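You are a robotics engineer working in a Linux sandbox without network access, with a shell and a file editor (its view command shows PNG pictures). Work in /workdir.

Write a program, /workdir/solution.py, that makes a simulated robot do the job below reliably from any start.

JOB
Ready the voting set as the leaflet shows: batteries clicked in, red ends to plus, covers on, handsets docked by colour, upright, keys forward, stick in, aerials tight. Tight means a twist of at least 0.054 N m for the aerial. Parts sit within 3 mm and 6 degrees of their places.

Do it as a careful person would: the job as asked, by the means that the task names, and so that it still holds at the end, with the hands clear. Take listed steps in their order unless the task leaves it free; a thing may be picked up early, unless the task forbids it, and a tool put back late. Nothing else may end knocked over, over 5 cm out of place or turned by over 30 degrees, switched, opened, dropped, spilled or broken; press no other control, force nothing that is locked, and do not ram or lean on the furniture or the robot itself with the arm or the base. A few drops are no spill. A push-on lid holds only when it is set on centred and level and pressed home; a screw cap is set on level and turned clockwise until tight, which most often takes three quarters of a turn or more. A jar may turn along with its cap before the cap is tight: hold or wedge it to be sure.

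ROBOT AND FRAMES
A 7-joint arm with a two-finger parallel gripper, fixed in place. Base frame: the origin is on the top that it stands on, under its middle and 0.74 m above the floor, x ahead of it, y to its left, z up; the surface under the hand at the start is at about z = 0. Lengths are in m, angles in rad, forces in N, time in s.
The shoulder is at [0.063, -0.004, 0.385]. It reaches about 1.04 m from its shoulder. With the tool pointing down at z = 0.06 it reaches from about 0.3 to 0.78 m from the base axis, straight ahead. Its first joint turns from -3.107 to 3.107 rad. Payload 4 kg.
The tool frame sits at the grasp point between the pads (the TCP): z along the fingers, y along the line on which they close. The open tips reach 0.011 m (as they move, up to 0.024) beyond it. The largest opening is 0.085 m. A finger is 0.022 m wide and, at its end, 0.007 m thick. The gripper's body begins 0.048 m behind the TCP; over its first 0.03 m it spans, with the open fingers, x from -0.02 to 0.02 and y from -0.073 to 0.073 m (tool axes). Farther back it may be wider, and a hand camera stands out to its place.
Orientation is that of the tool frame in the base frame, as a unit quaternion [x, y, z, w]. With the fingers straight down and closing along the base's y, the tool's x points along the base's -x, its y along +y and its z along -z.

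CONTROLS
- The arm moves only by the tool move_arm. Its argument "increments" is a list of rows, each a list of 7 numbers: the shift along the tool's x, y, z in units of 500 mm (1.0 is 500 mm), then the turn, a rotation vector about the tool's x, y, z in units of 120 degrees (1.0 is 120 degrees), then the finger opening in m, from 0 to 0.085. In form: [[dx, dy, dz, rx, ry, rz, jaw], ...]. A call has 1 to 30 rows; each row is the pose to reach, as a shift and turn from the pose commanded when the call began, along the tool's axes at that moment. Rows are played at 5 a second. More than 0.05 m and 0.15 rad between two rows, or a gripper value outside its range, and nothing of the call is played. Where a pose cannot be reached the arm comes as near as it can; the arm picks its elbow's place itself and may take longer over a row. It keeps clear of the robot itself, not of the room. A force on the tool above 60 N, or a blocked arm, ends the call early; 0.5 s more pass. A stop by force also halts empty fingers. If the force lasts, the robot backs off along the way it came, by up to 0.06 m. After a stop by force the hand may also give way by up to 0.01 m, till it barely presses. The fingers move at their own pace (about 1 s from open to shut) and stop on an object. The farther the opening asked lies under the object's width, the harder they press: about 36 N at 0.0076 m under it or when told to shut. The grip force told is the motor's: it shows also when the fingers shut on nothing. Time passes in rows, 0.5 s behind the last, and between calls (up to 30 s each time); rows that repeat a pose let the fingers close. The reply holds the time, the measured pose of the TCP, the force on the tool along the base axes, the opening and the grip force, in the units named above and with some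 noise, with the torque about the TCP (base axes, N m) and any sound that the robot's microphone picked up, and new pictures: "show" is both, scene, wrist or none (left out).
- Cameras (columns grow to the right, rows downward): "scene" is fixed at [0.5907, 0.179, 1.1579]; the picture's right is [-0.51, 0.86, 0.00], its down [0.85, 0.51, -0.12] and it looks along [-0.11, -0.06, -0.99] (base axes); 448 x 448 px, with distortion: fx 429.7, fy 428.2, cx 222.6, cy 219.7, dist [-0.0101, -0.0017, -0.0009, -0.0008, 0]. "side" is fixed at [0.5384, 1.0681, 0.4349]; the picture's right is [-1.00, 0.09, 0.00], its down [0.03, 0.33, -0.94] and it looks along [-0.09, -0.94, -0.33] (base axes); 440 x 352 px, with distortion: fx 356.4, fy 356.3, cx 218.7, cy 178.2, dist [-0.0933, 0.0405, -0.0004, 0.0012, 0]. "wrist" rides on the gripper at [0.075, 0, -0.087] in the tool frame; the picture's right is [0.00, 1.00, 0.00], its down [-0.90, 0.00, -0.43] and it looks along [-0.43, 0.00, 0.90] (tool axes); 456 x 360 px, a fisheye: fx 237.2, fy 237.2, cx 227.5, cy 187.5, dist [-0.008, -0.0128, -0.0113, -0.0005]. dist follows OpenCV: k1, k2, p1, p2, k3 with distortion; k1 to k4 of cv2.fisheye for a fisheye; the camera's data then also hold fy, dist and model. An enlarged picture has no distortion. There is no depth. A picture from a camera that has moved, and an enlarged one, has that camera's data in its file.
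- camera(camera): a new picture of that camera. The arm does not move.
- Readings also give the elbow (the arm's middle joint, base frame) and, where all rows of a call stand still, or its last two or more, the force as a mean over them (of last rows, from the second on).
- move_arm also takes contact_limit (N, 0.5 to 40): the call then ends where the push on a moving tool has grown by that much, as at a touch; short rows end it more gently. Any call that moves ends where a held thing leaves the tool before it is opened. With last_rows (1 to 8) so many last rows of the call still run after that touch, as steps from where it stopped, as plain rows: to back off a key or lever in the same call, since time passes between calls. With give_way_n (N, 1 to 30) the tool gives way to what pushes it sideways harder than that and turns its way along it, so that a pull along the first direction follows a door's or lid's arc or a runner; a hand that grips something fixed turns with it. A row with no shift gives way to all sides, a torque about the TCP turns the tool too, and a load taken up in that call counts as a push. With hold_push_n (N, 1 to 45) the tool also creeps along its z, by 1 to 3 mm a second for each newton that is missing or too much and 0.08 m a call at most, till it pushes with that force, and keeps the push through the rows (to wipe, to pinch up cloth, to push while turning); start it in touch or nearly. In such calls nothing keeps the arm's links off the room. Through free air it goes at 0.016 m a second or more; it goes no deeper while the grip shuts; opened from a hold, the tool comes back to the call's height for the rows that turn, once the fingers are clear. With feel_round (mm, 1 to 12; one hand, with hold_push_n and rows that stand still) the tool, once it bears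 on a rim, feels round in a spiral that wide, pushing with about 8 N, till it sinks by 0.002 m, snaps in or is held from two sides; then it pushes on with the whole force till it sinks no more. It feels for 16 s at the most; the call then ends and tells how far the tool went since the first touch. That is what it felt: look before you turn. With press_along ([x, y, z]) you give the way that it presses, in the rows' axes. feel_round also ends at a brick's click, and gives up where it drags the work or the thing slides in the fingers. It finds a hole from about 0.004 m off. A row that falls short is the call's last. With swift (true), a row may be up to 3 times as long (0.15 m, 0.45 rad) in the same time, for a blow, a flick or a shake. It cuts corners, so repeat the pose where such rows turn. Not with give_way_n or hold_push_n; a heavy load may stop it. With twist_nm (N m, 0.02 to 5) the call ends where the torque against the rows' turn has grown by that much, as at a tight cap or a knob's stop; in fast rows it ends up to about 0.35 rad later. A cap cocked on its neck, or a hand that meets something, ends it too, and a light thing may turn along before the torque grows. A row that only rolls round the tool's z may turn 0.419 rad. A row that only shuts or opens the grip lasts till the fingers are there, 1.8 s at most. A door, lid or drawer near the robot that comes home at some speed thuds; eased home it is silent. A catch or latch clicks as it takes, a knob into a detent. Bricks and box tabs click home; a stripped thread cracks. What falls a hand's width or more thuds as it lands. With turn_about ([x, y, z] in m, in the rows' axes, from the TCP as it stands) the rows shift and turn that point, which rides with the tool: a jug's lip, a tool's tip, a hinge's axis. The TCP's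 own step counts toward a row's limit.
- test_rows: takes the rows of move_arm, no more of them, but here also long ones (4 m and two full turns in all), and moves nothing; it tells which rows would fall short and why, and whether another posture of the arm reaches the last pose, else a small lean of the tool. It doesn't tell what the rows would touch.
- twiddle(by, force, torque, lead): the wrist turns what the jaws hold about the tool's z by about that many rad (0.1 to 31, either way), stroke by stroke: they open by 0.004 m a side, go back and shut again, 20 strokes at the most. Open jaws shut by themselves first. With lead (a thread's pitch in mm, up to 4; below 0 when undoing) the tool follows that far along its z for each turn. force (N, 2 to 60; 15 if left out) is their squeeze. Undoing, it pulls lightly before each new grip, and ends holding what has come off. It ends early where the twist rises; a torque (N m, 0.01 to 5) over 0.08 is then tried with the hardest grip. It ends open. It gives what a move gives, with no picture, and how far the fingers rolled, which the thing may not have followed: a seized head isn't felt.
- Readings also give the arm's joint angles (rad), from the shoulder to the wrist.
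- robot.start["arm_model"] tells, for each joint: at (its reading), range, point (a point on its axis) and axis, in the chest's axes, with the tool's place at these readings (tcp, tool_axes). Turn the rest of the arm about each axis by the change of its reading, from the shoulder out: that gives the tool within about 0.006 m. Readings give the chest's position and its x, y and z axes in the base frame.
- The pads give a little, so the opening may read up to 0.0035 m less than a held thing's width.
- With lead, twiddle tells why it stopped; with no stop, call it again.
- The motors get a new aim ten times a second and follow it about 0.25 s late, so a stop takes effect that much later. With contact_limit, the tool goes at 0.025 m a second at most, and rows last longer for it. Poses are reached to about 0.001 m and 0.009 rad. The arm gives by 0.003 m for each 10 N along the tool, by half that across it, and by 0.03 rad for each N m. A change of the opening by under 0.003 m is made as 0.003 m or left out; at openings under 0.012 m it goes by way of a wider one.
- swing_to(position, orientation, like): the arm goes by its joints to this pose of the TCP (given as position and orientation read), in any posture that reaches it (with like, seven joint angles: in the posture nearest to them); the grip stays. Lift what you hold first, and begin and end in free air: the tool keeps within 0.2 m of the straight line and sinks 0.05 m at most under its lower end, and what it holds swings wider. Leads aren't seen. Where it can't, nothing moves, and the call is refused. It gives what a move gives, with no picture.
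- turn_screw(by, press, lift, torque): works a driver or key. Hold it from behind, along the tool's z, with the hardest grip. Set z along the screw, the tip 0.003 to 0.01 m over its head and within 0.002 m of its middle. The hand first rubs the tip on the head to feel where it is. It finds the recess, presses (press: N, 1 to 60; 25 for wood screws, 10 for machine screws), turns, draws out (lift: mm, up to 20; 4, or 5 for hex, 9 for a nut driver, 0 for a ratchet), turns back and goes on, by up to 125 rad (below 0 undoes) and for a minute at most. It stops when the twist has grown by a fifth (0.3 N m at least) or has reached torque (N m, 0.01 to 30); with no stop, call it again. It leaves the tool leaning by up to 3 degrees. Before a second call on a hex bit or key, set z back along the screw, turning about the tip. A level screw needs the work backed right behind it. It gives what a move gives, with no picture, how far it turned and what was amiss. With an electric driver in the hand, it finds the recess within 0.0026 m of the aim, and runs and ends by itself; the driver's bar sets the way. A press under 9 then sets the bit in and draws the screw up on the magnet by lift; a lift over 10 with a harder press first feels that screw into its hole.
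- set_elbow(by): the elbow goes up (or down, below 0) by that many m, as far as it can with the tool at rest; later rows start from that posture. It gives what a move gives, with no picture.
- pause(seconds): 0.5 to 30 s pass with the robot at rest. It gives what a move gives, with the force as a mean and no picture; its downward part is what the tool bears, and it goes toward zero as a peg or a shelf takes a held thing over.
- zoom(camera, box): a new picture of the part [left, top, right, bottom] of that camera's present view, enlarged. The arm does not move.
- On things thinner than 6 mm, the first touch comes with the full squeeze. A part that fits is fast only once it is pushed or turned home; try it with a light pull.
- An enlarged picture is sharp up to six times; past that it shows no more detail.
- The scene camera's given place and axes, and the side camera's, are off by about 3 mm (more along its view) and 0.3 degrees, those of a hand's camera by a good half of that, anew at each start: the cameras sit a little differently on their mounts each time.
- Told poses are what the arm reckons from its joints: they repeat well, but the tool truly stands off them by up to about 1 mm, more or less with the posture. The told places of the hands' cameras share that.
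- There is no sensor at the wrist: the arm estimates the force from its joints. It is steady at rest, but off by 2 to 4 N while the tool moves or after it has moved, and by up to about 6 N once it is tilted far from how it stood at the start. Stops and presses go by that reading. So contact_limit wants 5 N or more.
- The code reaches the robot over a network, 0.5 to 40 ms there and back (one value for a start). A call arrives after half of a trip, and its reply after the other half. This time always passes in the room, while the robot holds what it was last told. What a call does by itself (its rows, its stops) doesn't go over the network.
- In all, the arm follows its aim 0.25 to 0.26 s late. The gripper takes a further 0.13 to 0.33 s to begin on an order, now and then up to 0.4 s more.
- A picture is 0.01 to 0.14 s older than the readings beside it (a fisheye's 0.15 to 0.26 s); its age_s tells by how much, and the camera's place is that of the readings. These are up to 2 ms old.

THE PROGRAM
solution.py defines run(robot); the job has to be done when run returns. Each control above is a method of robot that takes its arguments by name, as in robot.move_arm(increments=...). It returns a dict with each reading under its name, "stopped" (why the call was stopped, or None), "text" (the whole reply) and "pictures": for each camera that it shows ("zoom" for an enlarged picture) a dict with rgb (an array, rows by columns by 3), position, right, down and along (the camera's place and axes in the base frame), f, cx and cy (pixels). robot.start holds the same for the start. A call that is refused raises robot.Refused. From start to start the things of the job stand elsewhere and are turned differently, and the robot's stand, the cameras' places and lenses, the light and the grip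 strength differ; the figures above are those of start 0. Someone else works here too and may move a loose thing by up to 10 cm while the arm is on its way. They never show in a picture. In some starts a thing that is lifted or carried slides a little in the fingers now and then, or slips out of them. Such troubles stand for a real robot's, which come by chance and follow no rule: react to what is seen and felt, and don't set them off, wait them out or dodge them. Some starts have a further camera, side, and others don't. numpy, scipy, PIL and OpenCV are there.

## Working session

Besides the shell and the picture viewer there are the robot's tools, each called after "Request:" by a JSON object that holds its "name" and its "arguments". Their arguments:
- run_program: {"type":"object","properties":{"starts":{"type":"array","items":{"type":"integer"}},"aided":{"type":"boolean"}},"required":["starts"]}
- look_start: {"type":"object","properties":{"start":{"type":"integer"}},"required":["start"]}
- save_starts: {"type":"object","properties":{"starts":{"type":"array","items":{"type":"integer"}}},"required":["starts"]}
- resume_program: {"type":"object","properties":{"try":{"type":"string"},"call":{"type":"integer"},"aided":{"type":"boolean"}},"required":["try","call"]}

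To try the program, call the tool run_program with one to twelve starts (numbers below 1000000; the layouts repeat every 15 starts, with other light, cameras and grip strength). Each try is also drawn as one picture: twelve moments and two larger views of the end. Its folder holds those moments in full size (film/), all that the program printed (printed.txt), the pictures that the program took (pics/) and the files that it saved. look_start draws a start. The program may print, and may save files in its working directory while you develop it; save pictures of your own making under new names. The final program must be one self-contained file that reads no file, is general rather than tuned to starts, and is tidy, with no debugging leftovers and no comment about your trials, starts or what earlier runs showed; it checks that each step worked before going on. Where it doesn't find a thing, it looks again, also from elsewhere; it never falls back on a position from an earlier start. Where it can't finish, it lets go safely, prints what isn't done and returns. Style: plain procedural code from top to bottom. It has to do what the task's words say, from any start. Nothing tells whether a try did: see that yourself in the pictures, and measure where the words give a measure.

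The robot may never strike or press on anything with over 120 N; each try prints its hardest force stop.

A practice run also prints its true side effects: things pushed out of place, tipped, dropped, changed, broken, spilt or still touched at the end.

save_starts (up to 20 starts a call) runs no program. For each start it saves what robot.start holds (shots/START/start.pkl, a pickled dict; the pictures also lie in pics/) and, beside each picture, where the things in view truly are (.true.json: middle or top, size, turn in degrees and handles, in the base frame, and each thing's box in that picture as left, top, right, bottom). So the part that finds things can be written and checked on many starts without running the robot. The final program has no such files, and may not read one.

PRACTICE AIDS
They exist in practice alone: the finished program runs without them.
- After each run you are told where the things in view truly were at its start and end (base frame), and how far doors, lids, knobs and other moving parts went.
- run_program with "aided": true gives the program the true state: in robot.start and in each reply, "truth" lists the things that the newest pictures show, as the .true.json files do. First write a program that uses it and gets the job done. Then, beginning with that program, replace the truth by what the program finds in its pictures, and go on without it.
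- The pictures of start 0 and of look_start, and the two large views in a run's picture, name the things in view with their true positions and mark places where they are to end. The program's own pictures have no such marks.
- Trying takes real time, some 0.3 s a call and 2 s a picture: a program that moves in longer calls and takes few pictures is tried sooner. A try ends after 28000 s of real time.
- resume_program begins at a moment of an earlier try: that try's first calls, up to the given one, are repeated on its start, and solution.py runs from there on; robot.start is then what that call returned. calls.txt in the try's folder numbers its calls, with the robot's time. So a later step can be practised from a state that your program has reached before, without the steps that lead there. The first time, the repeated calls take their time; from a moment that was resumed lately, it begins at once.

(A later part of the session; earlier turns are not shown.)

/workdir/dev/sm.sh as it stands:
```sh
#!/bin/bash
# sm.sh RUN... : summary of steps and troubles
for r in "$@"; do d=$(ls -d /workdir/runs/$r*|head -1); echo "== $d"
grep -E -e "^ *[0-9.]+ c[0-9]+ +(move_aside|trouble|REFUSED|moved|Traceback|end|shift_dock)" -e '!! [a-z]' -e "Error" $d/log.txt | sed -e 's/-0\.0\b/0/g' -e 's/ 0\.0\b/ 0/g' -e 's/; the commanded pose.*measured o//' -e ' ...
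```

```bash
cd /workdir/dev; ls; wc -l p*.py final.py; ./sm.sh 044_start57 | cut -c1-220 | tail -80
```

```text
a.png
b.png
build.sh
c2.py
calib.py
cmp.py
col.py
drops.py
drops_x.py
dry.py
dt.sh
e.py
e1.py
e2.py
e3.py
e4.py
ed.py
ex1.py
ex10.py
ex11.py
ex2.py
ex3.py
ex4.py
ex5.py
ex6.py
ex7.py
ex8.py
ex9.py
ex_base.py
ex_m.py
final.py
fing.py
he.pkl
layouts.pkl
ld.py
leaf.pkl
lg.sh
m.py
mc.py
mcv.py
mk_layouts.py
mk_states.py
mm.py
mont.py
o1.txt
o2.txt
old1
old_p1.py
old_p3.py
ov.pkl
p1_geometry.py
p2_arm.py
p3_vision.py
p4_space.py
p5_plans.py
p6_looking.py
p6b_fallen.py
p7_handling.py
p8_job.py
r_new.pkl
r_old.pkl
rd.sh
rect.py
slip.sh
slip_x.py
sm.sh
st.py
stages.pkl
t.py
t1.py
t10.py
t11.py
t12.py
t13.py
t14.py
t2.py
t20.py
t21.py
t3.py
t4.py
t5.py
t6.py
t7.py
t8.py
t9.py
t_a.py
t_all.py
t_bay.py
t_dock.py
t_ev.py
t_fall.py
t_leaf.py
t_leaf2.py
t_leaf3.py
t_leaf4.py
t_leaf5.py
t_lv.py
t_press.py
t_rect.py
t_reg.py
t_sharp.py
t_stick.py
t_stud.py
t_top.py
t_way.py
tail_dev.py
top.py
vt.py
x.py
   200 p1_geometry.py
    79 p2_arm.py
   275 p3_vision.py
   313 p4_space.py
   261 p5_plans.py
   432 p6_looking.py
   269 p6b_fallen.py
   295 p7_handling.py
   353 p8_job.py
  2477 final.py
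  4954 total
== /workdir/runs/044_start57
152.1 c128 move_aside green handset list
177.6 c147 trouble the green handset slipped out of the fingers
364.9 c310 move_aside battery 6 list
424.4 c358 trouble the battery 6 slipped out of the fingers
611.0 c527 move_aside blue cover list
704.8 c612 move_aside orange handset list
735.8 c632 trouble the orange handset slipped out of the fingers
776.9 c655 move_aside orange handset list
868.0 c722 !! it sank and bears again, or is held from two sides [] z 140.0 F [2.8, 0.7, -1.7] w 0.0501
873.9 c728 move_aside green handset list
873.9 c728 move_aside green handset
912.6 c760 move_aside green handset list
991.5 c826 !! it sank and bears again, or is held from two sides [] z 140.9 F [2.5, 2.1, -2.3] w 0.0501
998.6 c833 move_aside blue handset list
998.6 c833 move_aside blue handset
1038.8 c863 move_aside blue handset list
1061.0 c881 trouble the blue handset slipped out of the fingers
1091.8 c902 move_aside blue handset list
1175.5 c970 !! it sank and bears again, or is held from two sides [] z 140.9 F [1.9, -0.1, 0.1] w 0.0501
1217.6 c1003 trouble the stick slipped out of the fingers
1244.5 c1019 move_aside stick list
1265.0 c1034 trouble the stick slipped out of the fingers
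1288.3 c1048 move_aside stick list
1345.8 c1095 trouble the stick did not come to rest as planned
1475.8 c1203 !! the force on the tool passed its limit at 66 N (the readings are from after the stop); the c [] z 115.0 F [1.9, -0
1477.5 c1205 trouble the stick did not click in
1502.3 c1220 move_aside stick
1543.2 c1254 trouble the stick did not come to rest as planned
1576.7 c1276 trouble the stick does not show clearly
1611.2 c1298 trouble the stick does not show clearly
1703.0 c1382 !! the force on the tool passed its limit at 65 N (the readings are from after the stop); the c [] z 115.1 F [2.6, 0.
1704.7 c1384 trouble the stick did not click in
1734.2 c1399 move_aside stick
1776.7 c1436 trouble the stick did not come to rest as planned
1802.2 c1451 move_aside stick
1841.4 c1484 trouble the stick did not come to rest as planned
1873.5 c1504 trouble the stick does not show clearly
1905.4 c1524 trouble the stick does not show clearly
1911.7 c1527 end
```

```bash
cd /workdir/dev; cat p1_geometry.py p2_arm.py
```

```text
"""Readies the voting set: batteries, covers, handsets, receiver stick, aerials.

Poses are 4 x 4 matrices in the base frame; lengths are in m, angles in rad.
"""
import itertools

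import cv2
import numpy as np
from scipy.spatial import ConvexHull
from scipy.spatial.transform import Rotation

MM = 0.001
DEG = np.pi / 180
X, Y, Z = np.eye(3)
COLOURS = ("orange", "green", "blue")

bot = {}      # the robot, its last readings and its calibration
world = {}    # name -> what is known about that thing


# ---------------------------------------------------------------- poses

def unit(v):
    return np.asarray(v, float) / (np.linalg.norm(v) + 1e-12)


def pose(R=None, p=(0, 0, 0)):
    T = np.eye(4)
    if R is not None:
        T[:3, :3] = R
    T[:3, 3] = p
    return T


def shift(x=0.0, y=0.0, z=0.0):
    return pose(None, (x, y, z))


def turn(axis, angle=1.0):
    return pose(cv2.Rodrigues(np.asarray(axis, float) * angle)[0])


def inverse(T):
    return pose(T[:3, :3].T, -T[:3, :3].T @ T[:3, 3])


def apply(T, points):
    return np.asarray(points, float) @ T[:3, :3].T + T[:3, 3]


def moved(T, v):
    return shift(*v) @ T


def flat(x, y, z, yaw):
    return shift(x, y, z) @ turn(Z, yaw)


def yaw_of(T):
    return np.arctan2(T[1, 0], T[0, 0])


def rotvec(R):
    return Rotation.from_matrix(R[:3, :3]).as_rotvec()


def gap(A, B):
    """Distance and angle between two poses."""
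    return np.linalg.norm(A[:3, 3] - B[:3, 3]), np.linalg.norm(rotvec(inverse(A) @ B))


def between(A, B, t):
    T = A @ turn(rotvec(inverse(A) @ B), t)
    T[:3, 3] = (1 - t) * A[:3, 3] + t * B[:3, 3]
    return T


def levelled(T):
    """The nearest pose in which a thing rests on one of its faces."""
    k = np.argmax(np.abs(T[2, :3]))
    axis = np.cross(T[:3, k] * np.sign(T[2, k]), Z)
    return pose(turn(unit(axis), np.arcsin(np.linalg.norm(axis)))[:3, :3] @ T[:3, :3], T[:3, 3])


def hand_down(p, yaw, pitch=0.0, roll=0.0):
    """Tool pose with the camera's side toward yaw; pitch swings the fingers toward that side."""
    return flat(*p, yaw) @ turn(X, np.pi) @ turn(Y, pitch) @ turn(X, roll)


# ---------------------------------------------------------------- shapes (given in mm)
# A shape is a list of convex parts, each a set of points and a radius of rounding.

def box(x0, x1, y0, y1, z0, z1, r=0.0):
    corners = itertools.product((x0 + r, x1 - r), (y0 + r, y1 - r), (z0 + r, z1 - r))
    return np.array(list(corners), float) * MM, r * MM


def patch(x, y, length, width, z=0.0):
    return box(x - length / 2, x + length / 2, y - width / 2, y + width / 2, z, z)


def rod(axis, rings, r=0.0):
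    """A round part along an axis, through rings of (place, diameter)."""
    a = np.linspace(0, 2 * np.pi, 24, endpoint=False)
    points = [np.roll([s, (d / 2 - r) * np.cos(t), (d / 2 - r) * np.sin(t)], axis) for s, d in rings for t in a]
    return np.array(points) * MM, r * MM


def tip_reach(width):
    """How far the finger tips stand beyond the TCP at this opening."""
    return np.sqrt(0.05715 ** 2 - (width / 2 - 0.006) ** 2) - 0.03298


def pad(width, side):
    tip, y = tip_reach(width) / MM, width / 2 / MM
    rim = [(s * (11 - 3.6 + 3.6 * np.cos(a)), tip - 3.6 + 3.6 * np.sin(a))
           for s in (1, -1) for a in np.linspace(0, np.pi / 2, 5)]
    rim += [(11, tip - 36), (-11, tip - 36)]
    return np.array([(x, side * d, z) for x, z in rim for d in (y, y + 6.6)]) * MM, 0.0


def finger_backs(width):
    """What stands behind the pads: finger bones, links and the gripper's body."""
    tip, y = tip_reach(width) / MM, width / 2 / MM
    parts = [box(-20, 20, -40, 40, -90, -47)]
    for side in (1, -1):
        knuckle = box(-15, 15, side * (y + 1), side * (y + 22), tip - 50, tip - 37)[0]
        root = box(-20, 20, side * 6, side * 62, -78, -70)[0]
        parts += [box(-8, 8, side * (y + 6), side * (y + 13.5), tip - 40, tip - 4),
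                  (np.vstack([knuckle, root]), 0.0)]
    return parts


def fingers(width):
    return [pad(width, 1), pad(width, -1)] + finger_backs(width)


def placed(shape, T):
    return [(apply(T, points), r) for points, r in shape]


def rectangle(half_x, half_y, z, count=32):
    """Points spread round a rectangle, in m."""
    corners = np.array([[1, 1], [-1, 1], [-1, -1], [1, -1], [1, 1]]) * [half_x, half_y]
    way = np.cumsum([0, half_x, half_y, half_x, half_y])
    s = (np.arange(count) + 0.5) / count * way[-1]
    return np.column_stack([np.interp(s, way, corners[:, 0]), np.interp(s, way, corners[:, 1]), np.full(count, z)])


def grid(xs, ys, zs):
    return np.array(list(itertools.product(xs, ys, zs)), float)


# ---------------------------------------------------------------- the things
# Each frame lies in the middle of its thing; the leaflet's lies in its lower edge.
# battery: x to the red end.  handset: x to the top, z to the back.  cover: z to the outside.
# stick and aerial: z away from the plug or nut.  dock and leaflet: y to the back.

HALF = {kind: np.array(size) * MM / 2 for kind, size in {
    "battery": (50, 14.2, 14.2), "cover": (66, 50, 11), "handset": (124, 50, 23), "stick": (19, 9.5, 46),
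    "aerial": (14, 14, 91), "dock": (270, 120, 44), "holder": (140, 40, 22), "rack": (186, 62, 10),
    "leaflet": (420, 300, 0)}.items()}
SHEET = shift(0, 0.0755, 0.134) @ turn(X, 60 * DEG)
SHAPES = {
    "battery": [rod(0, [(-24.2, 14.2), (23.2, 14.2)], 0.5)],
    "cover": [box(-33, 33, -25, 25, -5.5, 5.2, 0.6)],
    "handset": [box(-62, 62, -25, 25, -11.5, 11.5, 1.8)],
    "open handset": [box(-62, -30.4, -25, 25, -11.5, 11.5, 1.8), box(36.4, 62, -25, 25, -11.5, 11.5, 1.8),
                     box(-62, 62, -25, 25, -11.5, 1.2, 1.8), box(-27, 33, -21.5, 21.5, 0, 4)],
    "stick": [box(-9.45, 9.45, -4.75, 4.75, -11.7, 23, 1.0)],
    "aerial": [rod(2, [(-45.5, 12.9), (-0.7, 14), (42.5, 7.9), (45.5, 4.1)])],
    "dock": [box(-134.8, 134.8, -59.9, 59.9, -22, 22)],
    "holder": [box(-70, 70, -20, 20, -11, 11)],
    "rack": [box(-93, 93, -31, 31, -5, 5)],
    "leaflet": [(apply(SHEET, grid(range(-210, 211, 15), range(-150, 151, 15), (0,)) * MM), 0.0),
                (grid(range(-210, 211, 30), range(0, 193, 24), (4,)) * MM, 0.0)]}
PAINT = {"battery": "battery", "stick": "white", "aerial": "dark", "dock": "dark", "holder": "tan", "rack": "tan",
         "leaflet": "white"}

LEVEL = np.eye(4)
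UPRIGHT = turn(Y, -90 * DEG)
FACES = [LEVEL, turn(X, np.pi)] + [turn(axis, a * DEG) for axis in (X, Y) for a in (90, -90)]
RESTS = {"handset": [LEVEL, UPRIGHT] + FACES[1:4], "cover": [LEVEL] + FACES[2:4], "battery": [LEVEL],
         "stick": [LEVEL] + FACES[2:4], "aerial": [LEVEL] + FACES[4:]}

SLOTS = (-80, 0, 80)
DOCK_MARKS = [patch(x, -44.1, 50.2, 12.2, 22) for x in SLOTS] + [patch(40, 40, 18.1, 11.1, 22)]
DOCK_SLOTS = [patch(x, -16.1, 51.6, 24.6, 22) for x in SLOTS]
DOCK_TOP = [patch(0, 0, 269.6, 119.8, 22)]
STUDS = np.array([(-117, 42, 22), (117, 42, 22)]) * MM
STUD_PINS = [(rod(2, [(0, 6), (7, 6), (8.5, 4)])[0] + stud, 0.0) for stud in STUDS]
POCKETS = {"stick": [shift(0, 0, 0.024)], "aerial": [shift(x, 0, 0.0385) for x in (-0.05, 0.05)]}
PLUG = box(-6, 6, -2.3, 2.3, -23, -11.7)
KEYS = patch(12.5, 0, 85, 40, -11.5)
CELLS = [patch(3, y, 48, 12, 4) for y in (-9, 9)]
CELL_PRINT = [patch(1.85, y, 38.1, 9.7, -6.5) for y in (-8.9, 8.9)]
HOLLOWS = {"dock": [patch(x, -16.1, 54, 27, -1.5) for x in SLOTS] + [patch(40, 40, 15, 8, 18.5)],
           "rack": [patch(x, 0, 17, 54, 0) for x in range(-75, 76, 30)],
           "holder": [patch(x, 0, 17, 17, -7) for x in (-50, 50)] + [patch(0, 0, 22, 12, 1)],
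           "open handset": [patch(3, 0, 56, 35, -3.4)]}


# ---------------------------------------------------------------- the arm's kinematics

def read_arm_model(start):
    model = start["arm_model"]
    chest = pose(np.array(start["chest axes"]).T, start["chest position"])
    bot["at"] = np.array(model["at"])
    bot["limits"] = np.array(model["range"]).T + [[0.12, 0.1, 0.12, 0.3, 0.12, 0.1, 0.25],
                                                  [-0.12, -0.1, -0.12, -0.1, -0.12, -0.1, -0.25]]
    bot["points"] = apply(chest, model["point"])
    bot["axes"] = np.array([unit(chest[:3, :3] @ axis) for axis in model["axis"]])
    axes = Rotation.from_matrix(np.array(model["tool_axes"]).T).as_matrix()
    bot["tcp"] = chest @ pose(axes, model["tcp"])


def forward(q):
    """Tool poses, and points on and directions of the joints' axes, for rows of joint angles."""
    T = np.tile(np.eye(4), (len(q), 1, 1))
    points, axes = [], []
    for j, (point, axis) in enumerate(zip(bot["points"], bot["axes"])):
        points.append(T[:, :3, :3] @ point + T[:, :3, 3])
        axes.append(T[:, :3, :3] @ axis)
        step = np.tile(np.eye(4), (len(q), 1, 1))
        step[:, :3, :3] = Rotation.from_rotvec(np.outer(q[:, j] - bot["at"][j], axis)).as_matrix()
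        step[:, :3, 3] = point - step[:, :3, :3] @ point
        T = T @ step
    return T @ bot["tcp"], np.stack(points, 1), np.stack(axes, 1)


def solve(goals, q, rounds=25):
    """Joint angles near q that reach each of the tool poses, and which of them do."""
    goals, q = np.asarray(goals), np.clip(q, *bot["limits"])
    for _ in range(rounds + 1):
        T, points, axes = forward(q)
        twist = Rotation.from_matrix(goals[:, :3, :3] @ T[:, :3, :3].transpose(0, 2, 1)).as_rotvec()
        miss = np.hstack([goals[:, :3, 3] - T[:, :3, 3], 0.3 * twist])
        if np.abs(miss).max() < 0.0002:
            break
        J = np.concatenate([np.cross(axes, T[:, None, :3, 3] - points), 0.3 * axes], 2)
        free = np.ones(q.shape + (1,))
        for _ in range(2):
            K = J * free
            step = (K @ np.linalg.solve(K.transpose(0, 2, 1) @ K + 1e-4 * np.eye(6), miss[..., None]))[..., 0]
            free[(q <= bot["limits"][0]) & (step < 0) | (q >= bot["limits"][1]) & (step > 0)] = 0
        q = np.clip(q + step / np.maximum(1, np.abs(step).max(1, keepdims=True) / 0.4), *bot["limits"])
    return q, np.abs(miss).max(1) < 0.0008


def strain(q):
    """How awkward a posture is: the elbow swung aside, stretched or folded, a wrist near its end."""
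    excess = np.maximum(np.abs(q[:, 4:]) - [1.2, 1.6, 2.3], 0)
    return (0.5 * q[:, 2] ** 2 + np.sum(excess ** 2 * [0.5, 4, 2], 1)
            + 6 * np.maximum(0.7 - q[:, 3], 0) ** 2 + 10 * np.maximum(q[:, 3] - 2.2, 0) ** 2)


def postures(goals):
    """The easiest elbow-up posture for each tool pose, and its strain (inf where there is none)."""
    goals = np.asarray(goals)
    wrist = goals[:, :3, 3] - 0.31 * goals[:, :3, 2] - bot["points"][1]
    best, cost = np.zeros((len(goals), 7)), np.full(len(goals), np.inf)
    span = np.linalg.norm(wrist, axis=1)
    for swivel in (0.0, 0.6, -0.6):
        i = np.flatnonzero((span > 0.24) & (span < 0.74) & (cost > 0.3))
        if len(i) == 0:
            break
        q = np.zeros((len(i), 7))
        q[:, 0] = np.arctan2(wrist[i, 1], wrist[i, 0]) + swivel
        q[:, 2] = swivel
        q[:, 3] = np.arccos(np.clip((span[i] ** 2 - 0.2759) / 0.2645, -1, 1))
        q[:, 1] = np.arccos(wrist[i, 2] / span[i]) - np.arcsin(0.3143 * np.sin(q[:, 3]) / span[i])
        q[:, 5] = 0.5
        T = forward(q)[0]
        q[:, 6] = np.arctan2(-np.sum(goals[i, :3, 0] * T[:, :3, 1], 1), np.sum(goals[i, :3, 0] * T[:, :3, 0], 1))
        q, reached = solve(goals[i], q)
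        new = np.where(reached & (np.abs(q[:, 2]) < 1.4), strain(q), np.inf)
        better = new < cost[i]
        best[i[better]], cost[i[better]] = q[better], new[better]
    return best, cost
```

```bash
cd /workdir/dev; cat p3_vision.py
```

```text
# ---------------------------------------------------------------- pictures

CAMERA_MOUNT = shift(0.0751, 0, -0.0867) @ turn(Y, -0.4446) @ turn(Z, 90 * DEG)
WOOD = np.array([175.0, 155.0, 125.0])
HUES = {"orange": (23, 18), "green": (135, 56), "blue": (221, 31), "yellow": (51, 15), "red": (0, 15),
        "tan": (33, 16), "brass": (42, 15)}


def camera_pose(pic):
    return pose(np.stack([pic["right"], pic["down"], pic["along"]], 1), pic["position"])


def project(pic, points):
    """The pixels at which a picture shows these points."""
    x, y, z = np.moveaxis(apply(inverse(pic["pose"]), points), -1, 0)
    d = pic.get("dist")
    if d is not None and pic["model"] == "fisheye":
        r = np.hypot(x, y) + 1e-12
        t = np.minimum(np.arctan2(r, z), 1.3)
        k = t * (1 + d[0] * t ** 2 + d[1] * t ** 4 + d[2] * t ** 6 + d[3] * t ** 8) / r
        u, v = x * k, y * k
    else:
        u, v = x / np.maximum(z, 0.005), y / np.maximum(z, 0.005)
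        if d is not None:
            rr = np.minimum(u * u + v * v, 1.5)
            k = 1 + d[0] * rr + d[1] * rr ** 2 + d[4] * rr ** 3
            u, v = (u * k + 2 * d[2] * u * v + d[3] * (rr + 2 * u * u),
                    v * k + 2 * d[3] * u * v + d[2] * (rr + 2 * v * v))
    return np.stack([pic["cx"] + pic["f"] * u, pic["cy"] + pic.get("fy", pic["f"]) * v], -1)


def sample(image, uv):
    rows = np.resize(uv.astype(np.float32), (uv.size // 1000 + 1, 500, 2))
    values = cv2.remap(image, rows, None, cv2.INTER_LINEAR, borderMode=cv2.BORDER_CONSTANT)
    return values.reshape(-1, *image.shape[2:])[:uv.size // 2].reshape(uv.shape[:-1] + image.shape[2:])


def prepared(raw, gain=1.0, mount_error=LEVEL):
    """A picture with its camera's pose corrected and its colour cast taken out."""
    pic = dict(raw)
    pic["pose"] = camera_pose(raw) @ mount_error
    pic["image"] = cv2.GaussianBlur(raw["rgb"].astype(np.float32), (0, 0), 0.7) * np.float32(gain)
    pic["hsv"] = cv2.cvtColor(pic["image"] + 3, cv2.COLOR_RGB2HSV)
    pic["seen"] = np.ones(raw["rgb"].shape[:2], np.float32)
    pic["maps"] = {}
    return pic


def white_balance(rgb):
    """Gains that give the table, the commonest warm colour in view, its usual tone."""
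    pixels = rgb.reshape(-1, 3)[::5].astype(float)
    warm = pixels[(pixels[:, 0] > 1.15 * pixels[:, 2]) & (pixels[:, 1] > 1.05 * pixels[:, 2]) & (pixels[:, 0] > 45)]
    return WOOD / np.median(warm, 0) if len(warm) > 100 else np.ones(3)


def within(values, low, high, soft):
    return np.clip(np.minimum(values - low, high - values) / soft + 0.5, 0, 1)


def likeness(pic, colour):
    """A map that falls off where this colour ends."""
    if colour not in pic["maps"]:
        hue, sat, value = cv2.split(pic["hsv"])
        if colour in HUES:
            middle, reach = HUES[colour]
            m = sat * within((hue - middle + 180) % 360 - 180, -reach, reach, 8) * np.clip(value / 25 - 0.6, 0, 1)
        elif colour == "battery":
            m = sat * np.clip(value / 25 - 0.6, 0, 1) * within(np.abs((hue + 157) % 360 - 180), 14, 42, 6)
        elif colour == "white":
            m = np.clip(1 - 2 * sat, 0, 1) * np.clip(value / 120, 0, 1)
        elif colour == "pale":
            m = 0.5 * np.log(value * (1 - sat) + 10)
        else:
            m = np.log(value + 10) * (0.5 if colour == "bright" else -0.5)
        pic["maps"][colour] = m.astype(np.float32)
    return pic["maps"][colour]


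def disc(radius):
    return cv2.getStructuringElement(cv2.MORPH_ELLIPSE, (2 * radius + 1, 2 * radius + 1))


def presence(pic, colour):
    """A map from 0 to 1 of where the picture shows this colour."""
    if (colour, "is") not in pic["maps"]:
        hue, sat, value = cv2.split(pic["hsv"])
        if colour == "table":
            m = within(hue, 20, 58, 8) * within(sat, 0.16, 0.42, 0.04) * within(value, 60, 999, 20)
        elif colour == "tan":
            m = within(hue, 22, 42, 4) * within(sat, 0.37, 0.66, 0.08) * within(value, 45, 999, 20)
        elif colour == "white":
            m = within(sat, -1, 0.18, 0.06) * within(value, 90, 999, 30)
        elif colour == "dark":
            m = within(sat, -1, 0.42, 0.1) * within(value, -99, 105, 30) * (1 - presence(pic, "table"))
        elif colour == "print":
            paper = cv2.morphologyEx(pic["image"][..., 2], cv2.MORPH_CLOSE, disc(12))
            marks = (pic["image"][..., 2] < 0.8 * paper) & (sat < 0.3) & (paper > 110) & (pic["seen"] > 0)
            m = cv2.morphologyEx(marks.astype(np.uint8), cv2.MORPH_CLOSE, disc(28))
        else:
            m = within(likeness(pic, colour), {"green": 0.33, "blue": 0.42}.get(colour, 0.52), 9, 0.16)
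        pic["maps"][colour, "is"] = m.astype(np.float32)
    return pic["maps"][colour, "is"]


def draw(pic, shape, grow=0.0):
    """The pixels that a shape (in the base frame) covers, grown by so many pixels."""
    mask = np.zeros(pic["image"].shape[:2], np.uint8)
    for points, r in shape:
        points = points[(points - pic["pose"][:3, 3]) @ pic["pose"][:3, 2] > 0.01]
        if not len(points):
            continue
        depth = np.median(np.linalg.norm(points - pic["pose"][:3, 3], axis=1))
        hull = cv2.convexHull(np.round(np.clip(project(pic, points), -3000, 3000) * 8).astype(np.int32))
        cv2.fillConvexPoly(mask, hull, 1, shift=3)
        edge = int(round(2 * (grow + r * pic["f"] / depth)))
        if edge > 1:
            cv2.polylines(mask, [hull], True, 1, edge, shift=3)
    return mask


def outline(pic, shape, T):
    """Points on a shape's outline (in its own frame), their outward normals and rounding in pixels."""
    parts = placed(shape, T)
    found = []
    for k, ((own, r), (points, _)) in enumerate(zip(shape, parts)):
        uv = project(pic, points)
        ring = cv2.convexHull(uv.astype(np.float32), returnPoints=False).ravel()
        a, b = ring, np.roll(ring, -1)
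        step = uv[b] - uv[a]
        length = np.linalg.norm(step, axis=1) + 1e-9
        ends = np.cumsum(length)
        s = np.arange(1.0, ends[-1], max(2.0, ends[-1] / 160))
        i = np.searchsorted(ends, s)
        t = 1 - (ends[i] - s) / length[i]
        spots = own[a[i]] + t[:, None] * (own[b[i]] - own[a[i]])
        seen = apply(T, spots)
        at = project(pic, seen)
        normal = step[i, ::-1] * [1, -1] / length[i, None]
        normal *= np.sign(np.sum((at - uv[ring].mean(0)) * normal, 1))[:, None]
        bulge = r * pic["f"] / np.linalg.norm(seen - pic["pose"][:3, 3], axis=1)
        free = np.ones(len(s), bool)
        if len(shape) > 1 and len(s):
            others = draw(pic, parts[:k] + parts[k + 1:]).astype(np.float32)
            free = sample(others, at + normal * (bulge[:, None] + 2.5)) < 0.3
        found.append(np.column_stack([spots, normal, bulge])[free])
    found = np.vstack(found)
    return found[:, :3], found[:, 3:5], found[:, 5]


def find_edges(pic, colour, at, normal, reach):
    """How far along each normal the colour ends, and whether it clearly does."""
    s = np.arange(-reach - 2.0, reach + 2.01, 0.5)
    line = at[:, None] + s[None, :, None] * normal[:, None]
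    side = normal[:, None, ::-1] * [1, -1]
    m, rgb = (sum(sample(image, line + k * side) for k in (-1, 0, 1)) / 3
              for image in (likeness(pic, colour), pic["image"]))
    fall = np.maximum(m[:, :-8] - m[:, 8:], 0)
    contrast = np.linalg.norm(rgb[:, 3:-5] - rgb[:, 5:-3], axis=2)
    rows = np.arange(len(at))
    k = np.argmax(fall * np.sqrt(contrast) * (1 - 0.4 * (s[4:-4] / reach) ** 2), 1)
    near = np.clip(k[:, None] + np.arange(-2, 3), 0, fall.shape[1] - 1)
    k = np.clip(near[rows, np.argmax(contrast[rows[:, None], near], 1)], 1, fall.shape[1] - 2)
    a, b, c = (contrast[rows, k + j] for j in (-1, 0, 1))
    offset = s[4 + k] + 0.5 * np.clip(0.5 * (c - a) / np.maximum(2 * b - a - c, 1e-6), -1, 1)
    return offset, (fall[rows, k] > 0.08) & (b > 3)


def fit(layers, T, slack, axes=LEVEL, reaches=(12, 7, 4, 2.5, 2)):
    """Moves a model until its outline lies on the edges in one or more pictures.

    layers lists (picture, shape, colour); slack tells how far the pose may stray along and about
    the given axes. Returns the pose and the share of the visible outline that lies on edges.
    """
    axes, slack = axes[:3, :3], np.maximum(slack, 1e-7)
    total, share = np.zeros(6), 0.0
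    for reach in reaches:
        found, count = [], 0
        for pic, shape, colour in layers:
            spots, normal, bulge = outline(pic, shape, T)
            if len(spots):
                at = project(pic, apply(T, spots)) + normal * bulge[:, None]
                visible = sample(pic["seen"][5:-5, 5:-5], at - 5) > 0.9
                offset, clear = find_edges(pic, colour, at, normal, reach)
                goal, k = np.sum(at * normal, 1) + offset - bulge, visible & clear
                found.append((pic, spots[k], normal[k], goal[k]))
                count += visible.sum()
        if sum(len(goal) for *_, goal in found) < 12:
            return T, 0.0
        for scale in (reach / 2, reach / 3, reach / 4, reach / 4):
            rows = []
            for pic, spots, normal, goal in found:
                points = apply(T, spots)
                along = np.sum(project(pic, points + 1e-5 * np.eye(4, 3)[:, None]) * normal, 2)
                slope = (along[:3] - along[3]).T / 1e-5
                rows.append(np.column_stack([slope @ axes, np.cross(points - T[:3, 3], slope) @ axes, goal - along[3]]))
            J, miss = np.vstack(rows)[:, :6] * slack, np.vstack(rows)[:, 6]
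            w = 0.5 / (1 + (miss / scale) ** 2) ** 2
            step = np.linalg.solve(J.T @ (J * w[:, None]) + np.eye(6), J.T @ (w * miss) - total / slack) * slack
            total += step
            T = pose(turn(axes @ step[3:])[:3, :3] @ T[:3, :3], T[:3, 3] + axes @ step[:3])
        share = np.sum(np.abs(miss) < 1.2) / max(count, 30)
    return T, share


def hide(pic, shape, grow=3):
    """Marks what a shape (in the base frame) covers as not to be looked at."""
    pic["seen"] = pic["seen"] * (1 - draw(pic, shape, grow))


def level_of(pic, image, points):
    """The mean of a map over the last but one axis of the points, as far as they are seen, and the seen share."""
    uv = project(pic, points)
    seen = sample(pic["seen"], uv)
    return np.sum(sample(image, uv) * seen, -1) / np.maximum(seen.sum(-1), 1), seen.mean(-1)


def probes(kind, colour, how):
    """Where a thing resting at the origin shows which colour, and the rings round it that do not."""
    x, y, z = np.abs(how[:3, :3]) @ HALF[kind]
    inside = [(rectangle(x - min(0.003, x / 2), y - min(0.003, y / 2), 2 * z), colour)]
    rings = [rectangle(x + 0.006, y + 0.006, level) for level in (0, 2 * z)]
    if kind == "battery":
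        inside = [(grid(range(-21, 12, 4), (-4, 0, 4), (11,)) * MM, "yellow"),
                  (grid((17, 20), (-3, 3), (11,)) * MM, "red")]
    elif kind == "leaflet":
        inside = [(apply(SHEET, grid(range(-180, 181, 40), range(-130, 131, 37), (0,)) * MM), colour)]
        rings = [apply(SHEET, rectangle(0.215, 0.156, 0, 60))]
    elif kind in ("stick", "aerial") and z > y and z > x:
        inside = [(grid((-2 * MM, 2 * MM), (0,), np.linspace(0.7 * z, 1.9 * z, 8)), colour)]
        rings = [rectangle(x + 0.006, y + 0.006, level, 16) for level in (0.6 * z, 2 * z)]
    return inside, rings


def match(pic, colour, inside, rings, spots, yaw):
    """How well the picture shows a thing, given by its probes, at each spot."""
    levels = [level_of(pic, presence(pic, c), spots[:, None] + apply(turn(Z, yaw), points)) for points, c in inside]
    beyond = []
    for ring in rings:
        uv = project(pic, spots[:, None] + apply(turn(Z, yaw), ring))
        beyond.append(sample(presence(pic, colour), uv) * sample(pic["seen"], uv))
    return np.mean([level * np.minimum(1, seen / 0.7) for level, seen in levels], 0) - np.min(beyond, 0).mean(1)


def search(pic, kind, colour, how, spots, headings=(-np.pi, np.pi)):
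    """The pose, near one of the spots, in which a resting thing suits the picture best, and how well."""
    inside, rings = probes(kind, colour, how)
    points, step = inside[0][0], search_step(kind)
    yaws = np.arange(*headings, 2 * np.pi / (5 * np.abs(points[:, :2]).max() // step + 8))
    cloud = np.array([apply(turn(Z, 2.4 * k), point) for k, point in enumerate(points[:32])])
    hint = np.prod(level_of(pic, presence(pic, colour), spots[:, None] + cloud), 0)
    spots = spots[np.argsort(-hint)[:min(2000, np.sum(hint > 0.08))]]
    best, score = None, 0.0
    for _ in range(3 if len(spots) else 0):
        for yaw in yaws:
            value = match(pic, colour, inside, rings, spots, yaw)
            if kind == "leaflet":
                value -= spots @ turn(Z, yaw)[:3, 1] < 0.1
            if value.max() > score:
                best, score = (spots[value.argmax()], yaw), value.max()
        if best is None:
            break
        step /= 2.5
        spots = best[0] + grid(range(-2, 3), range(-2, 3), (0,)) * step
        yaws = best[1] + np.arange(-2, 3) * (yaws[1] - yaws[0]) / 2.5
    return (None, 0.0) if best is None else (resting(kind, how, *best[0], best[1]), score)


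def search_step(kind):
    return float(np.clip(0.25 * np.sort(HALF[kind])[1], 0.004, 0.015))


def resting(kind, how, x, y, floor, yaw):
    return flat(x, y, floor + np.abs(how[2, :3]) @ HALF[kind], yaw) @ how
```

```bash
cd /workdir/dev; cat p4_space.py
```

```text
# ---------------------------------------------------------------- room to move

STAND = [(shift(0.0175, 0.0415, 0.0825), (0.104, 0.173, 0.018)), (shift(0.06, 0, 0.25), (0.05, 0.05, 0.17)),
         (shift(-0.05, 0.17, 0.65), (0.03, 0.03, 0.55))]
STAND += [(flat(0, 0, 0.03, k * 45 * DEG), (0.111, 0.046, 0.035)) for k in range(4)]


def obstacles(skip=()):
    """Boxes, as pose and half size, round the robot's stand, the things and the wall behind the leaflet."""
    boxes = list(STAND)
    for name, thing in world.items():
        T = thing["pose"]
        if name in skip or T is None:
            continue
        if name == "leaflet":
            boxes += [(T @ SHEET @ shift(z=-0.03), (0.215, 0.156, 0.035)), (T @ shift(0, 0.44, 0.7), (1.5, 0.2, 0.7))]
        elif thing["kind"] == "aerial":
            boxes += [(T, (0.004, 0.004, 0.0455)), (T @ shift(z=-0.015), (0.006, 0.006, 0.03))]
        elif model_of(name) == "open handset":
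            boxes += [(T @ shift(*points.mean(0)), np.ptp(points, axis=0) / 2 + r) for points, r in shape_of(name)]
        elif thing["on"] not in names("handset") or model_of(thing["on"]) == "open handset":
            boxes.append((T, HALF[thing["kind"]]))
    return boxes


def hand_balls(width):
    """Balls (x, y, z, radius) that fill the hand and wrist, in the tool frame."""
    tip, y = tip_reach(width) / MM, width / 2 / MM
    balls = [(0, s, -68, 22) for s in (-18, 0, 18)] + [(62, s, -160, 26) for s in (-28, 0, 28)]
    balls += [(0, 0, -108, 41), (0, 0, -135, 44), (81, 0, -100, 26), (55, 0, -118, 15), (-48, 0, -105, 26)]
    balls += [(0, 0, z, 52) for z in (-165, -205, -245, -285)]
    for side in (1, -1):
        balls += [(x, side * (y + 3.3), tip - z, 3.5) for x in (-7.5, 0, 7.5) for z in (3.5, 10, 18, 30)]
        balls += [(x, side * (y + 8.5), tip - z, 5) for x in (-3.5, 3.5) for z in (7, 16, 28)]
        knuckle, root = np.array([y + 19, tip - 48]), np.array([47 + y / 3, -85])
        for s, z in (knuckle - [12, -2], knuckle, (knuckle + root) / 2, root):
            balls += [(x, side * s, z, 11) for x in (-8, 8)]
    return np.array(balls) * MM


def thing_balls(kind, T=LEVEL):
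    r = min(0.005, HALF[kind].min())
    spans = [np.linspace(r - half, half - r, int(np.ceil((half - r) / 0.007)) + 1) for half in HALF[kind]]
    centres = apply(T, grid(*spans))
    return np.column_stack([centres, np.full(len(centres), r)])


def distance(centres, radii, boxes):
    """For each row of balls, how near it comes to a box."""
    nearest = np.full(len(centres), 1.0)
    for T, half in boxes:
        d = np.abs((centres - T[:3, 3]) @ T[:3, :3]) - half
        d = np.linalg.norm(np.maximum(d, 0), axis=2) + np.minimum(d.max(2), 0) - radii
        nearest = np.minimum(nearest, d.min(1))
    return nearest


def carried(tools, balls):
    tools = np.reshape(tools, (-1, 4, 4))
    return np.einsum("nij,mj->nmi", tools[:, :3, :3], balls[:, :3]) + tools[:, None, :3, 3]


def room(tools, balls, boxes):
    return distance(carried(tools, balls), balls[:, 3], boxes)


def height(tools, balls):
    return (carried(tools, balls)[..., 2] - balls[:, 3]).min(1)


def arm_room(q, boxes):
    """How near the forearm comes to a box."""
    points = forward(q)[1]
    share = np.linspace(0, 1, 9)[:, None]
    return distance(points[:, None, 3] * (1 - share) + points[:, None, 5] * share, 0.06, boxes)


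def load_balls():
    """The hand as it is now, with what it holds."""
    balls = hand_balls(max(bot["width"], bot["jaw"]))
    return np.vstack([balls, thing_balls(world[bot["holds"]]["kind"], bot["held"])]) if bot["holds"] else balls


def margin(tools, free):
    """The room wanted at each pose of a way; less near its ends, where there may be little."""
    travelled = np.cumsum(np.r_[0, np.linalg.norm(np.diff(tools[:, :3, 3], axis=0), axis=1)])
    wanted = np.minimum(free[0] + travelled / 8, free[-1] + (travelled[-1] - travelled) / 8)
    return np.minimum(0.8 * wanted, 0.025) - 0.001


def inland(points):
    """How far inside the well-covered part of the table the points lie."""
    rim = ConvexHull(bot["table"][:, :2]).equations
    return -(points[:, :2] @ rim[:, :2].T + rim[:, 2]).max(1)


def clear_way(q0, q1):
    """Postures through which the arm gets from q0 to q1, raised at the shoulder as far as needed."""
    balls, boxes = load_balls(), obstacles(family(bot["holds"]))
    shoulder = np.eye(7)[1]
    best, most = None, -1.0
    for lift, ramp in [(0, 0.5)] + list(itertools.product((0.1, 0.2, 0.35, 0.55, 0.8, 1.1), (0.2, 0))):
        stops = [q0, q0 + ramp * (q1 - q0) - lift * shoulder, q1 - ramp * (q1 - q0) - lift * shoulder, q1]
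        stops = stops if lift else [q0, q1]
        q = np.vstack([np.linspace(a, b, int(np.abs((b - a) * [4, 4, 3, 3, 2, 2, 1]).max() / 0.1) + 2)
                       for a, b in zip(stops, stops[1:])])
        tools = forward(q)[0]
        free = np.min([room(tools, balls, boxes), height(tools, balls), arm_room(q, boxes)], 0)
        spare = (free - margin(tools, free)).min()
        if spare > 0:
            return stops[1:]
        if spare > most and free.min() > 0.003:
            best, most = stops[1:], spare
    return best


def polar(T):
    """A tool pose as bearing and distance from the shoulder, height, lean (two numbers) and heading."""
    x, y = T[:2, 3] - bot["points"][1, :2]
    local = turn(Z, -np.arctan2(y, x)) @ T
    lean = unit(np.cross(-Z, local[:3, 2])) * np.arccos(min(1, -local[2, 2]))
    return np.array([np.arctan2(y, x), np.hypot(x, y), T[2, 3], *lean[:2], yaw_of(turn(-lean) @ local)])


def from_polar(bearing, reach, z, lean_x, lean_y, heading):
    return (flat(*bot["points"][1, :2], z, bearing) @ shift(reach) @ turn((lean_x, lean_y, 0))
            @ hand_down((0, 0, 0), heading))


def low_way(goal, q):
    """Tool poses that take what is held to a goal low over the table, and round the other things if they can."""
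    balls, boxes = load_balls(), obstacles(family(bot["holds"]))
    start, end, t = polar(bot["tool"]), polar(goal), np.linspace(0, 1, 37)
    end[5] += 2 * np.pi * np.round((q[6] - bot["joints"][6] - end[5] + start[5]) / (2 * np.pi))
    ways, costs = [], []
    for bulge in np.arange(-4, 5) * 0.06:
        places = start + np.outer(t, end - start) + np.outer(bulge * np.sin(np.pi * t), np.eye(6)[1])
        tools = np.array([from_polar(*place) for place in places])
        free = np.minimum(room(tools, balls, boxes), height(tools, balls))
        wanted, lift = margin(tools, free), np.zeros(len(t))
        while np.any(free < wanted) and lift.max() < 0.2:
            i = np.flatnonzero(free < wanted)
            lift[i] += 0.015
            raised = [moved(tools[k], lift[k] * Z) for k in i]
            free[i] = np.minimum(room(raised, balls, boxes), height(raised, balls))
        centres = (tools @ bot["held"])[:, :3, 3]
        steps = np.r_[0, np.linalg.norm(np.diff(centres, axis=0), axis=1)]
        apart = np.abs(np.cumsum(steps) - np.cumsum(steps)[:, None])
        lift = (lift - np.maximum(apart - 0.02, 0)).max(1)
        tools[:, 2, 3] += lift
        over_things = distance((centres * (1, 1, 0) + 0.005 * Z)[:, None], 0.025, boxes) < 0
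        risk = 1 + 25 * lift + 2 * over_things + 40 * np.maximum(0.03 - inland(centres), 0)
        ways.append(tools)
        costs.append(steps @ risk if room(tools, balls, boxes).min() > min(0.003, *wanted) else np.inf)
    ways, costs, joints = np.array(ways), np.array(costs), np.tile(bot["joints"], (len(ways), 1))
    for k in range(0, len(t), 3):
        joints, reached = solve(ways[:, k], joints, 12)
        costs += np.where(reached & (arm_room(joints, boxes) > 0.01), 0.05 * strain(joints), np.inf)
    return [*ways[costs.argmin()], goal] if costs.min() < np.inf else None


# ---------------------------------------------------------------- moving

def trouble(why):
    raise RuntimeError(why)


def lost(name, what_happened):
    """Raises trouble with a thing that has to be looked for afresh."""
    world[name].update(on=None, home=False, unsure=world[name]["kind"] in RESTS)
    trouble(f"the {name} {what_happened}")


def note(reply, still=False):
    """Keeps the readings of a reply."""
    bot.update(tool=pose(Rotation.from_quat(reply["orientation"]).as_matrix(), reply["position"]),
               joints=np.array(reply["joint angles"]), width=reply["width"], force=np.array(reply["force"]),
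               stopped=reply["stopped"], still=still)
    bot["snaps"] += any(word in line for line in reply["text"].splitlines() if line.startswith("heard")
                        for word in ("snap", "click"))
    if bot["holds"]:
        put(bot["holds"], bot["tool"] @ bot["held"])
    return reply


def check_hold():
    """Raises trouble if what was held has left the fingers."""
    name = bot["holds"]
    if name and bot["width"] < bot["held width"] - 0.003:
        bot["holds"] = None
        lost(name, "slipped out of the fingers")


def play(steps, **options):
    """Plays steps in the tool frame as rows; tells whether they were stopped."""
    rows = [[float(v) for v in (*step[:3, 3] / 0.5, *rotvec(step) / (120 * DEG), bot["jaw"])] for step in steps]
    note(bot["robot"].move_arm(increments=rows, **options))
    if bot["stopped"] and bot["holds"]:
        stopped = bot["stopped"]
        note(bot["robot"].pause(seconds=1.0), still=True)
        bot["stopped"] = stopped
    check_hold()
    return bool(bot["stopped"])


def glide(goal, stride=0.03, **options):
    """Moves the tool in a straight line; tells whether it was stopped on the way."""
    while True:
        step = inverse(bot["tool"]) @ goal
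        length, angle = gap(LEVEL, step)
        count = int(max(1, np.ceil(length / stride), np.ceil(angle / 0.12)))
        stopped = play([between(LEVEL, step, k / count) for k in range(1, min(count, 30) + 1)], **options)
        if stopped or count <= 30:
            return stopped


def follow(way):
    """Moves the tool gently through a row of poses, with the elbow kept up; tells whether it was stopped on the way."""
    way = [bot["tool"]] + way
    time = np.cumsum([0] + [np.max(np.divide(gap(a, b), (0.02, 0.1))) + 1e-6 for a, b in zip(way, way[1:])])
    places = np.interp(np.linspace(0, time[-1], int(time[-1]) + 2)[1:], time, range(len(way)))
    poses = [between(way[int(k)], way[int(np.ceil(k))], k % 1) for k in places]
    for k in range(0, len(poses), 14):
        if play([inverse(bot["tool"]) @ T for T in poses[k:k + 14]]):
            return True
        if abs(bot["joints"][2]) > 0.5:
            note(bot["robot"].set_elbow(by=0.3))
            check_hold()
    return False


def nudge(v, **options):
    return glide(moved(bot["tool"], v), **options)


def approach(goal):
    """Goes slowly to a pose that should be free; tells whether it got there or nearly, and backs off if not."""
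    start = bot["tool"]
    if glide(goal, stride=0.005, contact_limit=8) and gap(bot["tool"], goal)[0] > 0.004:
        glide(start)
        return False
    return True


def settle(goal, point=(0, 0, 0)):
    """Brings a point of the tool frame as near to its goal as steps of 1 mm and half a degree allow."""
    for _ in range(4):
        error = inverse(bot["tool"]) @ goal
        options = []
        for extra in grid((0, -1, 1), (0, -1, 1), (0,)):
            angles = (np.round(rotvec(error) / (0.5 * DEG) * 0.85) + extra) * 0.5 * DEG
            way = apply(error, point) - apply(turn(angles), point)
            step = np.round(way / MM * 0.9) * MM
            cost = np.hypot(np.linalg.norm((way - step)[:2]), 0.025 * np.linalg.norm(angles - rotvec(error)))
            options.append((cost + 0.00005 * (step.any() or angles.any()), step, angles))
        _, step, angles = min(options, key=lambda option: option[0])
        if not step.any() and not angles.any():
            return
        play([shift(*step) @ turn(angles)] * 2)


def set_jaw(width):
    if abs(width - bot["jaw"]) > 0.002:
        bot["jaw"] = float(np.clip(width, 0, 0.085))
        play([LEVEL])


def rest():
    if not bot["still"]:
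        note(bot["robot"].pause(seconds=0.5), still=True)
        check_hold()


def swing(goal, like):
    """Goes to a pose by the joints, or in a straight line if that is refused and the line is free."""
    try:
        note(bot["robot"].swing_to(position=goal[:3, 3].tolist(), like=like.tolist(),
                                   orientation=Rotation.from_matrix(goal[:3, :3]).as_quat().tolist()))
    except bot["robot"].Refused:
        way = [between(bot["tool"], goal, t) for t in np.linspace(0.1, 1, 10)]
        if min(room(way, load_balls(), obstacles(family(bot["holds"]))).min(), height(way, load_balls()).min()) < 0.005:
            raise
        glide(goal, stride=0.02)
    if bot["stopped"]:
        rest()
        trouble("the arm was stopped in a swing")
    check_hold()


def travel(goal, q=None):
    """Takes the arm to a pose in free air, round what is in the way; a load goes low and slowly."""
    if q is None:
        (q,), (cost,) = postures([goal])
        if cost == np.inf:
            trouble("a place is out of reach")
    way = low_way(goal, q) if bot["holds"] else None
    if way and follow(way):
        trouble("the arm was stopped on its way")
    if way and gap(bot["tool"], goal)[0] < 0.01:
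        return
    for _ in range(3):
        stops = clear_way(bot["joints"], q)
        if stops:
            break
        nudge(0.04 * Z, stride=0.01, contact_limit=10)
    else:
        trouble("there is no clear way for the arm")
    for stop in stops:
        parts = int(np.abs((stop - bot["joints"]) * [1, 1, 0.7, 0.7, 0.5, 0.5, 0]).max() / 0.9) + 1
        for like in np.linspace(bot["joints"], stop, parts + 1)[1:]:
            swing(goal if np.allclose(like, q) else forward(like[None])[0][0], like)
```

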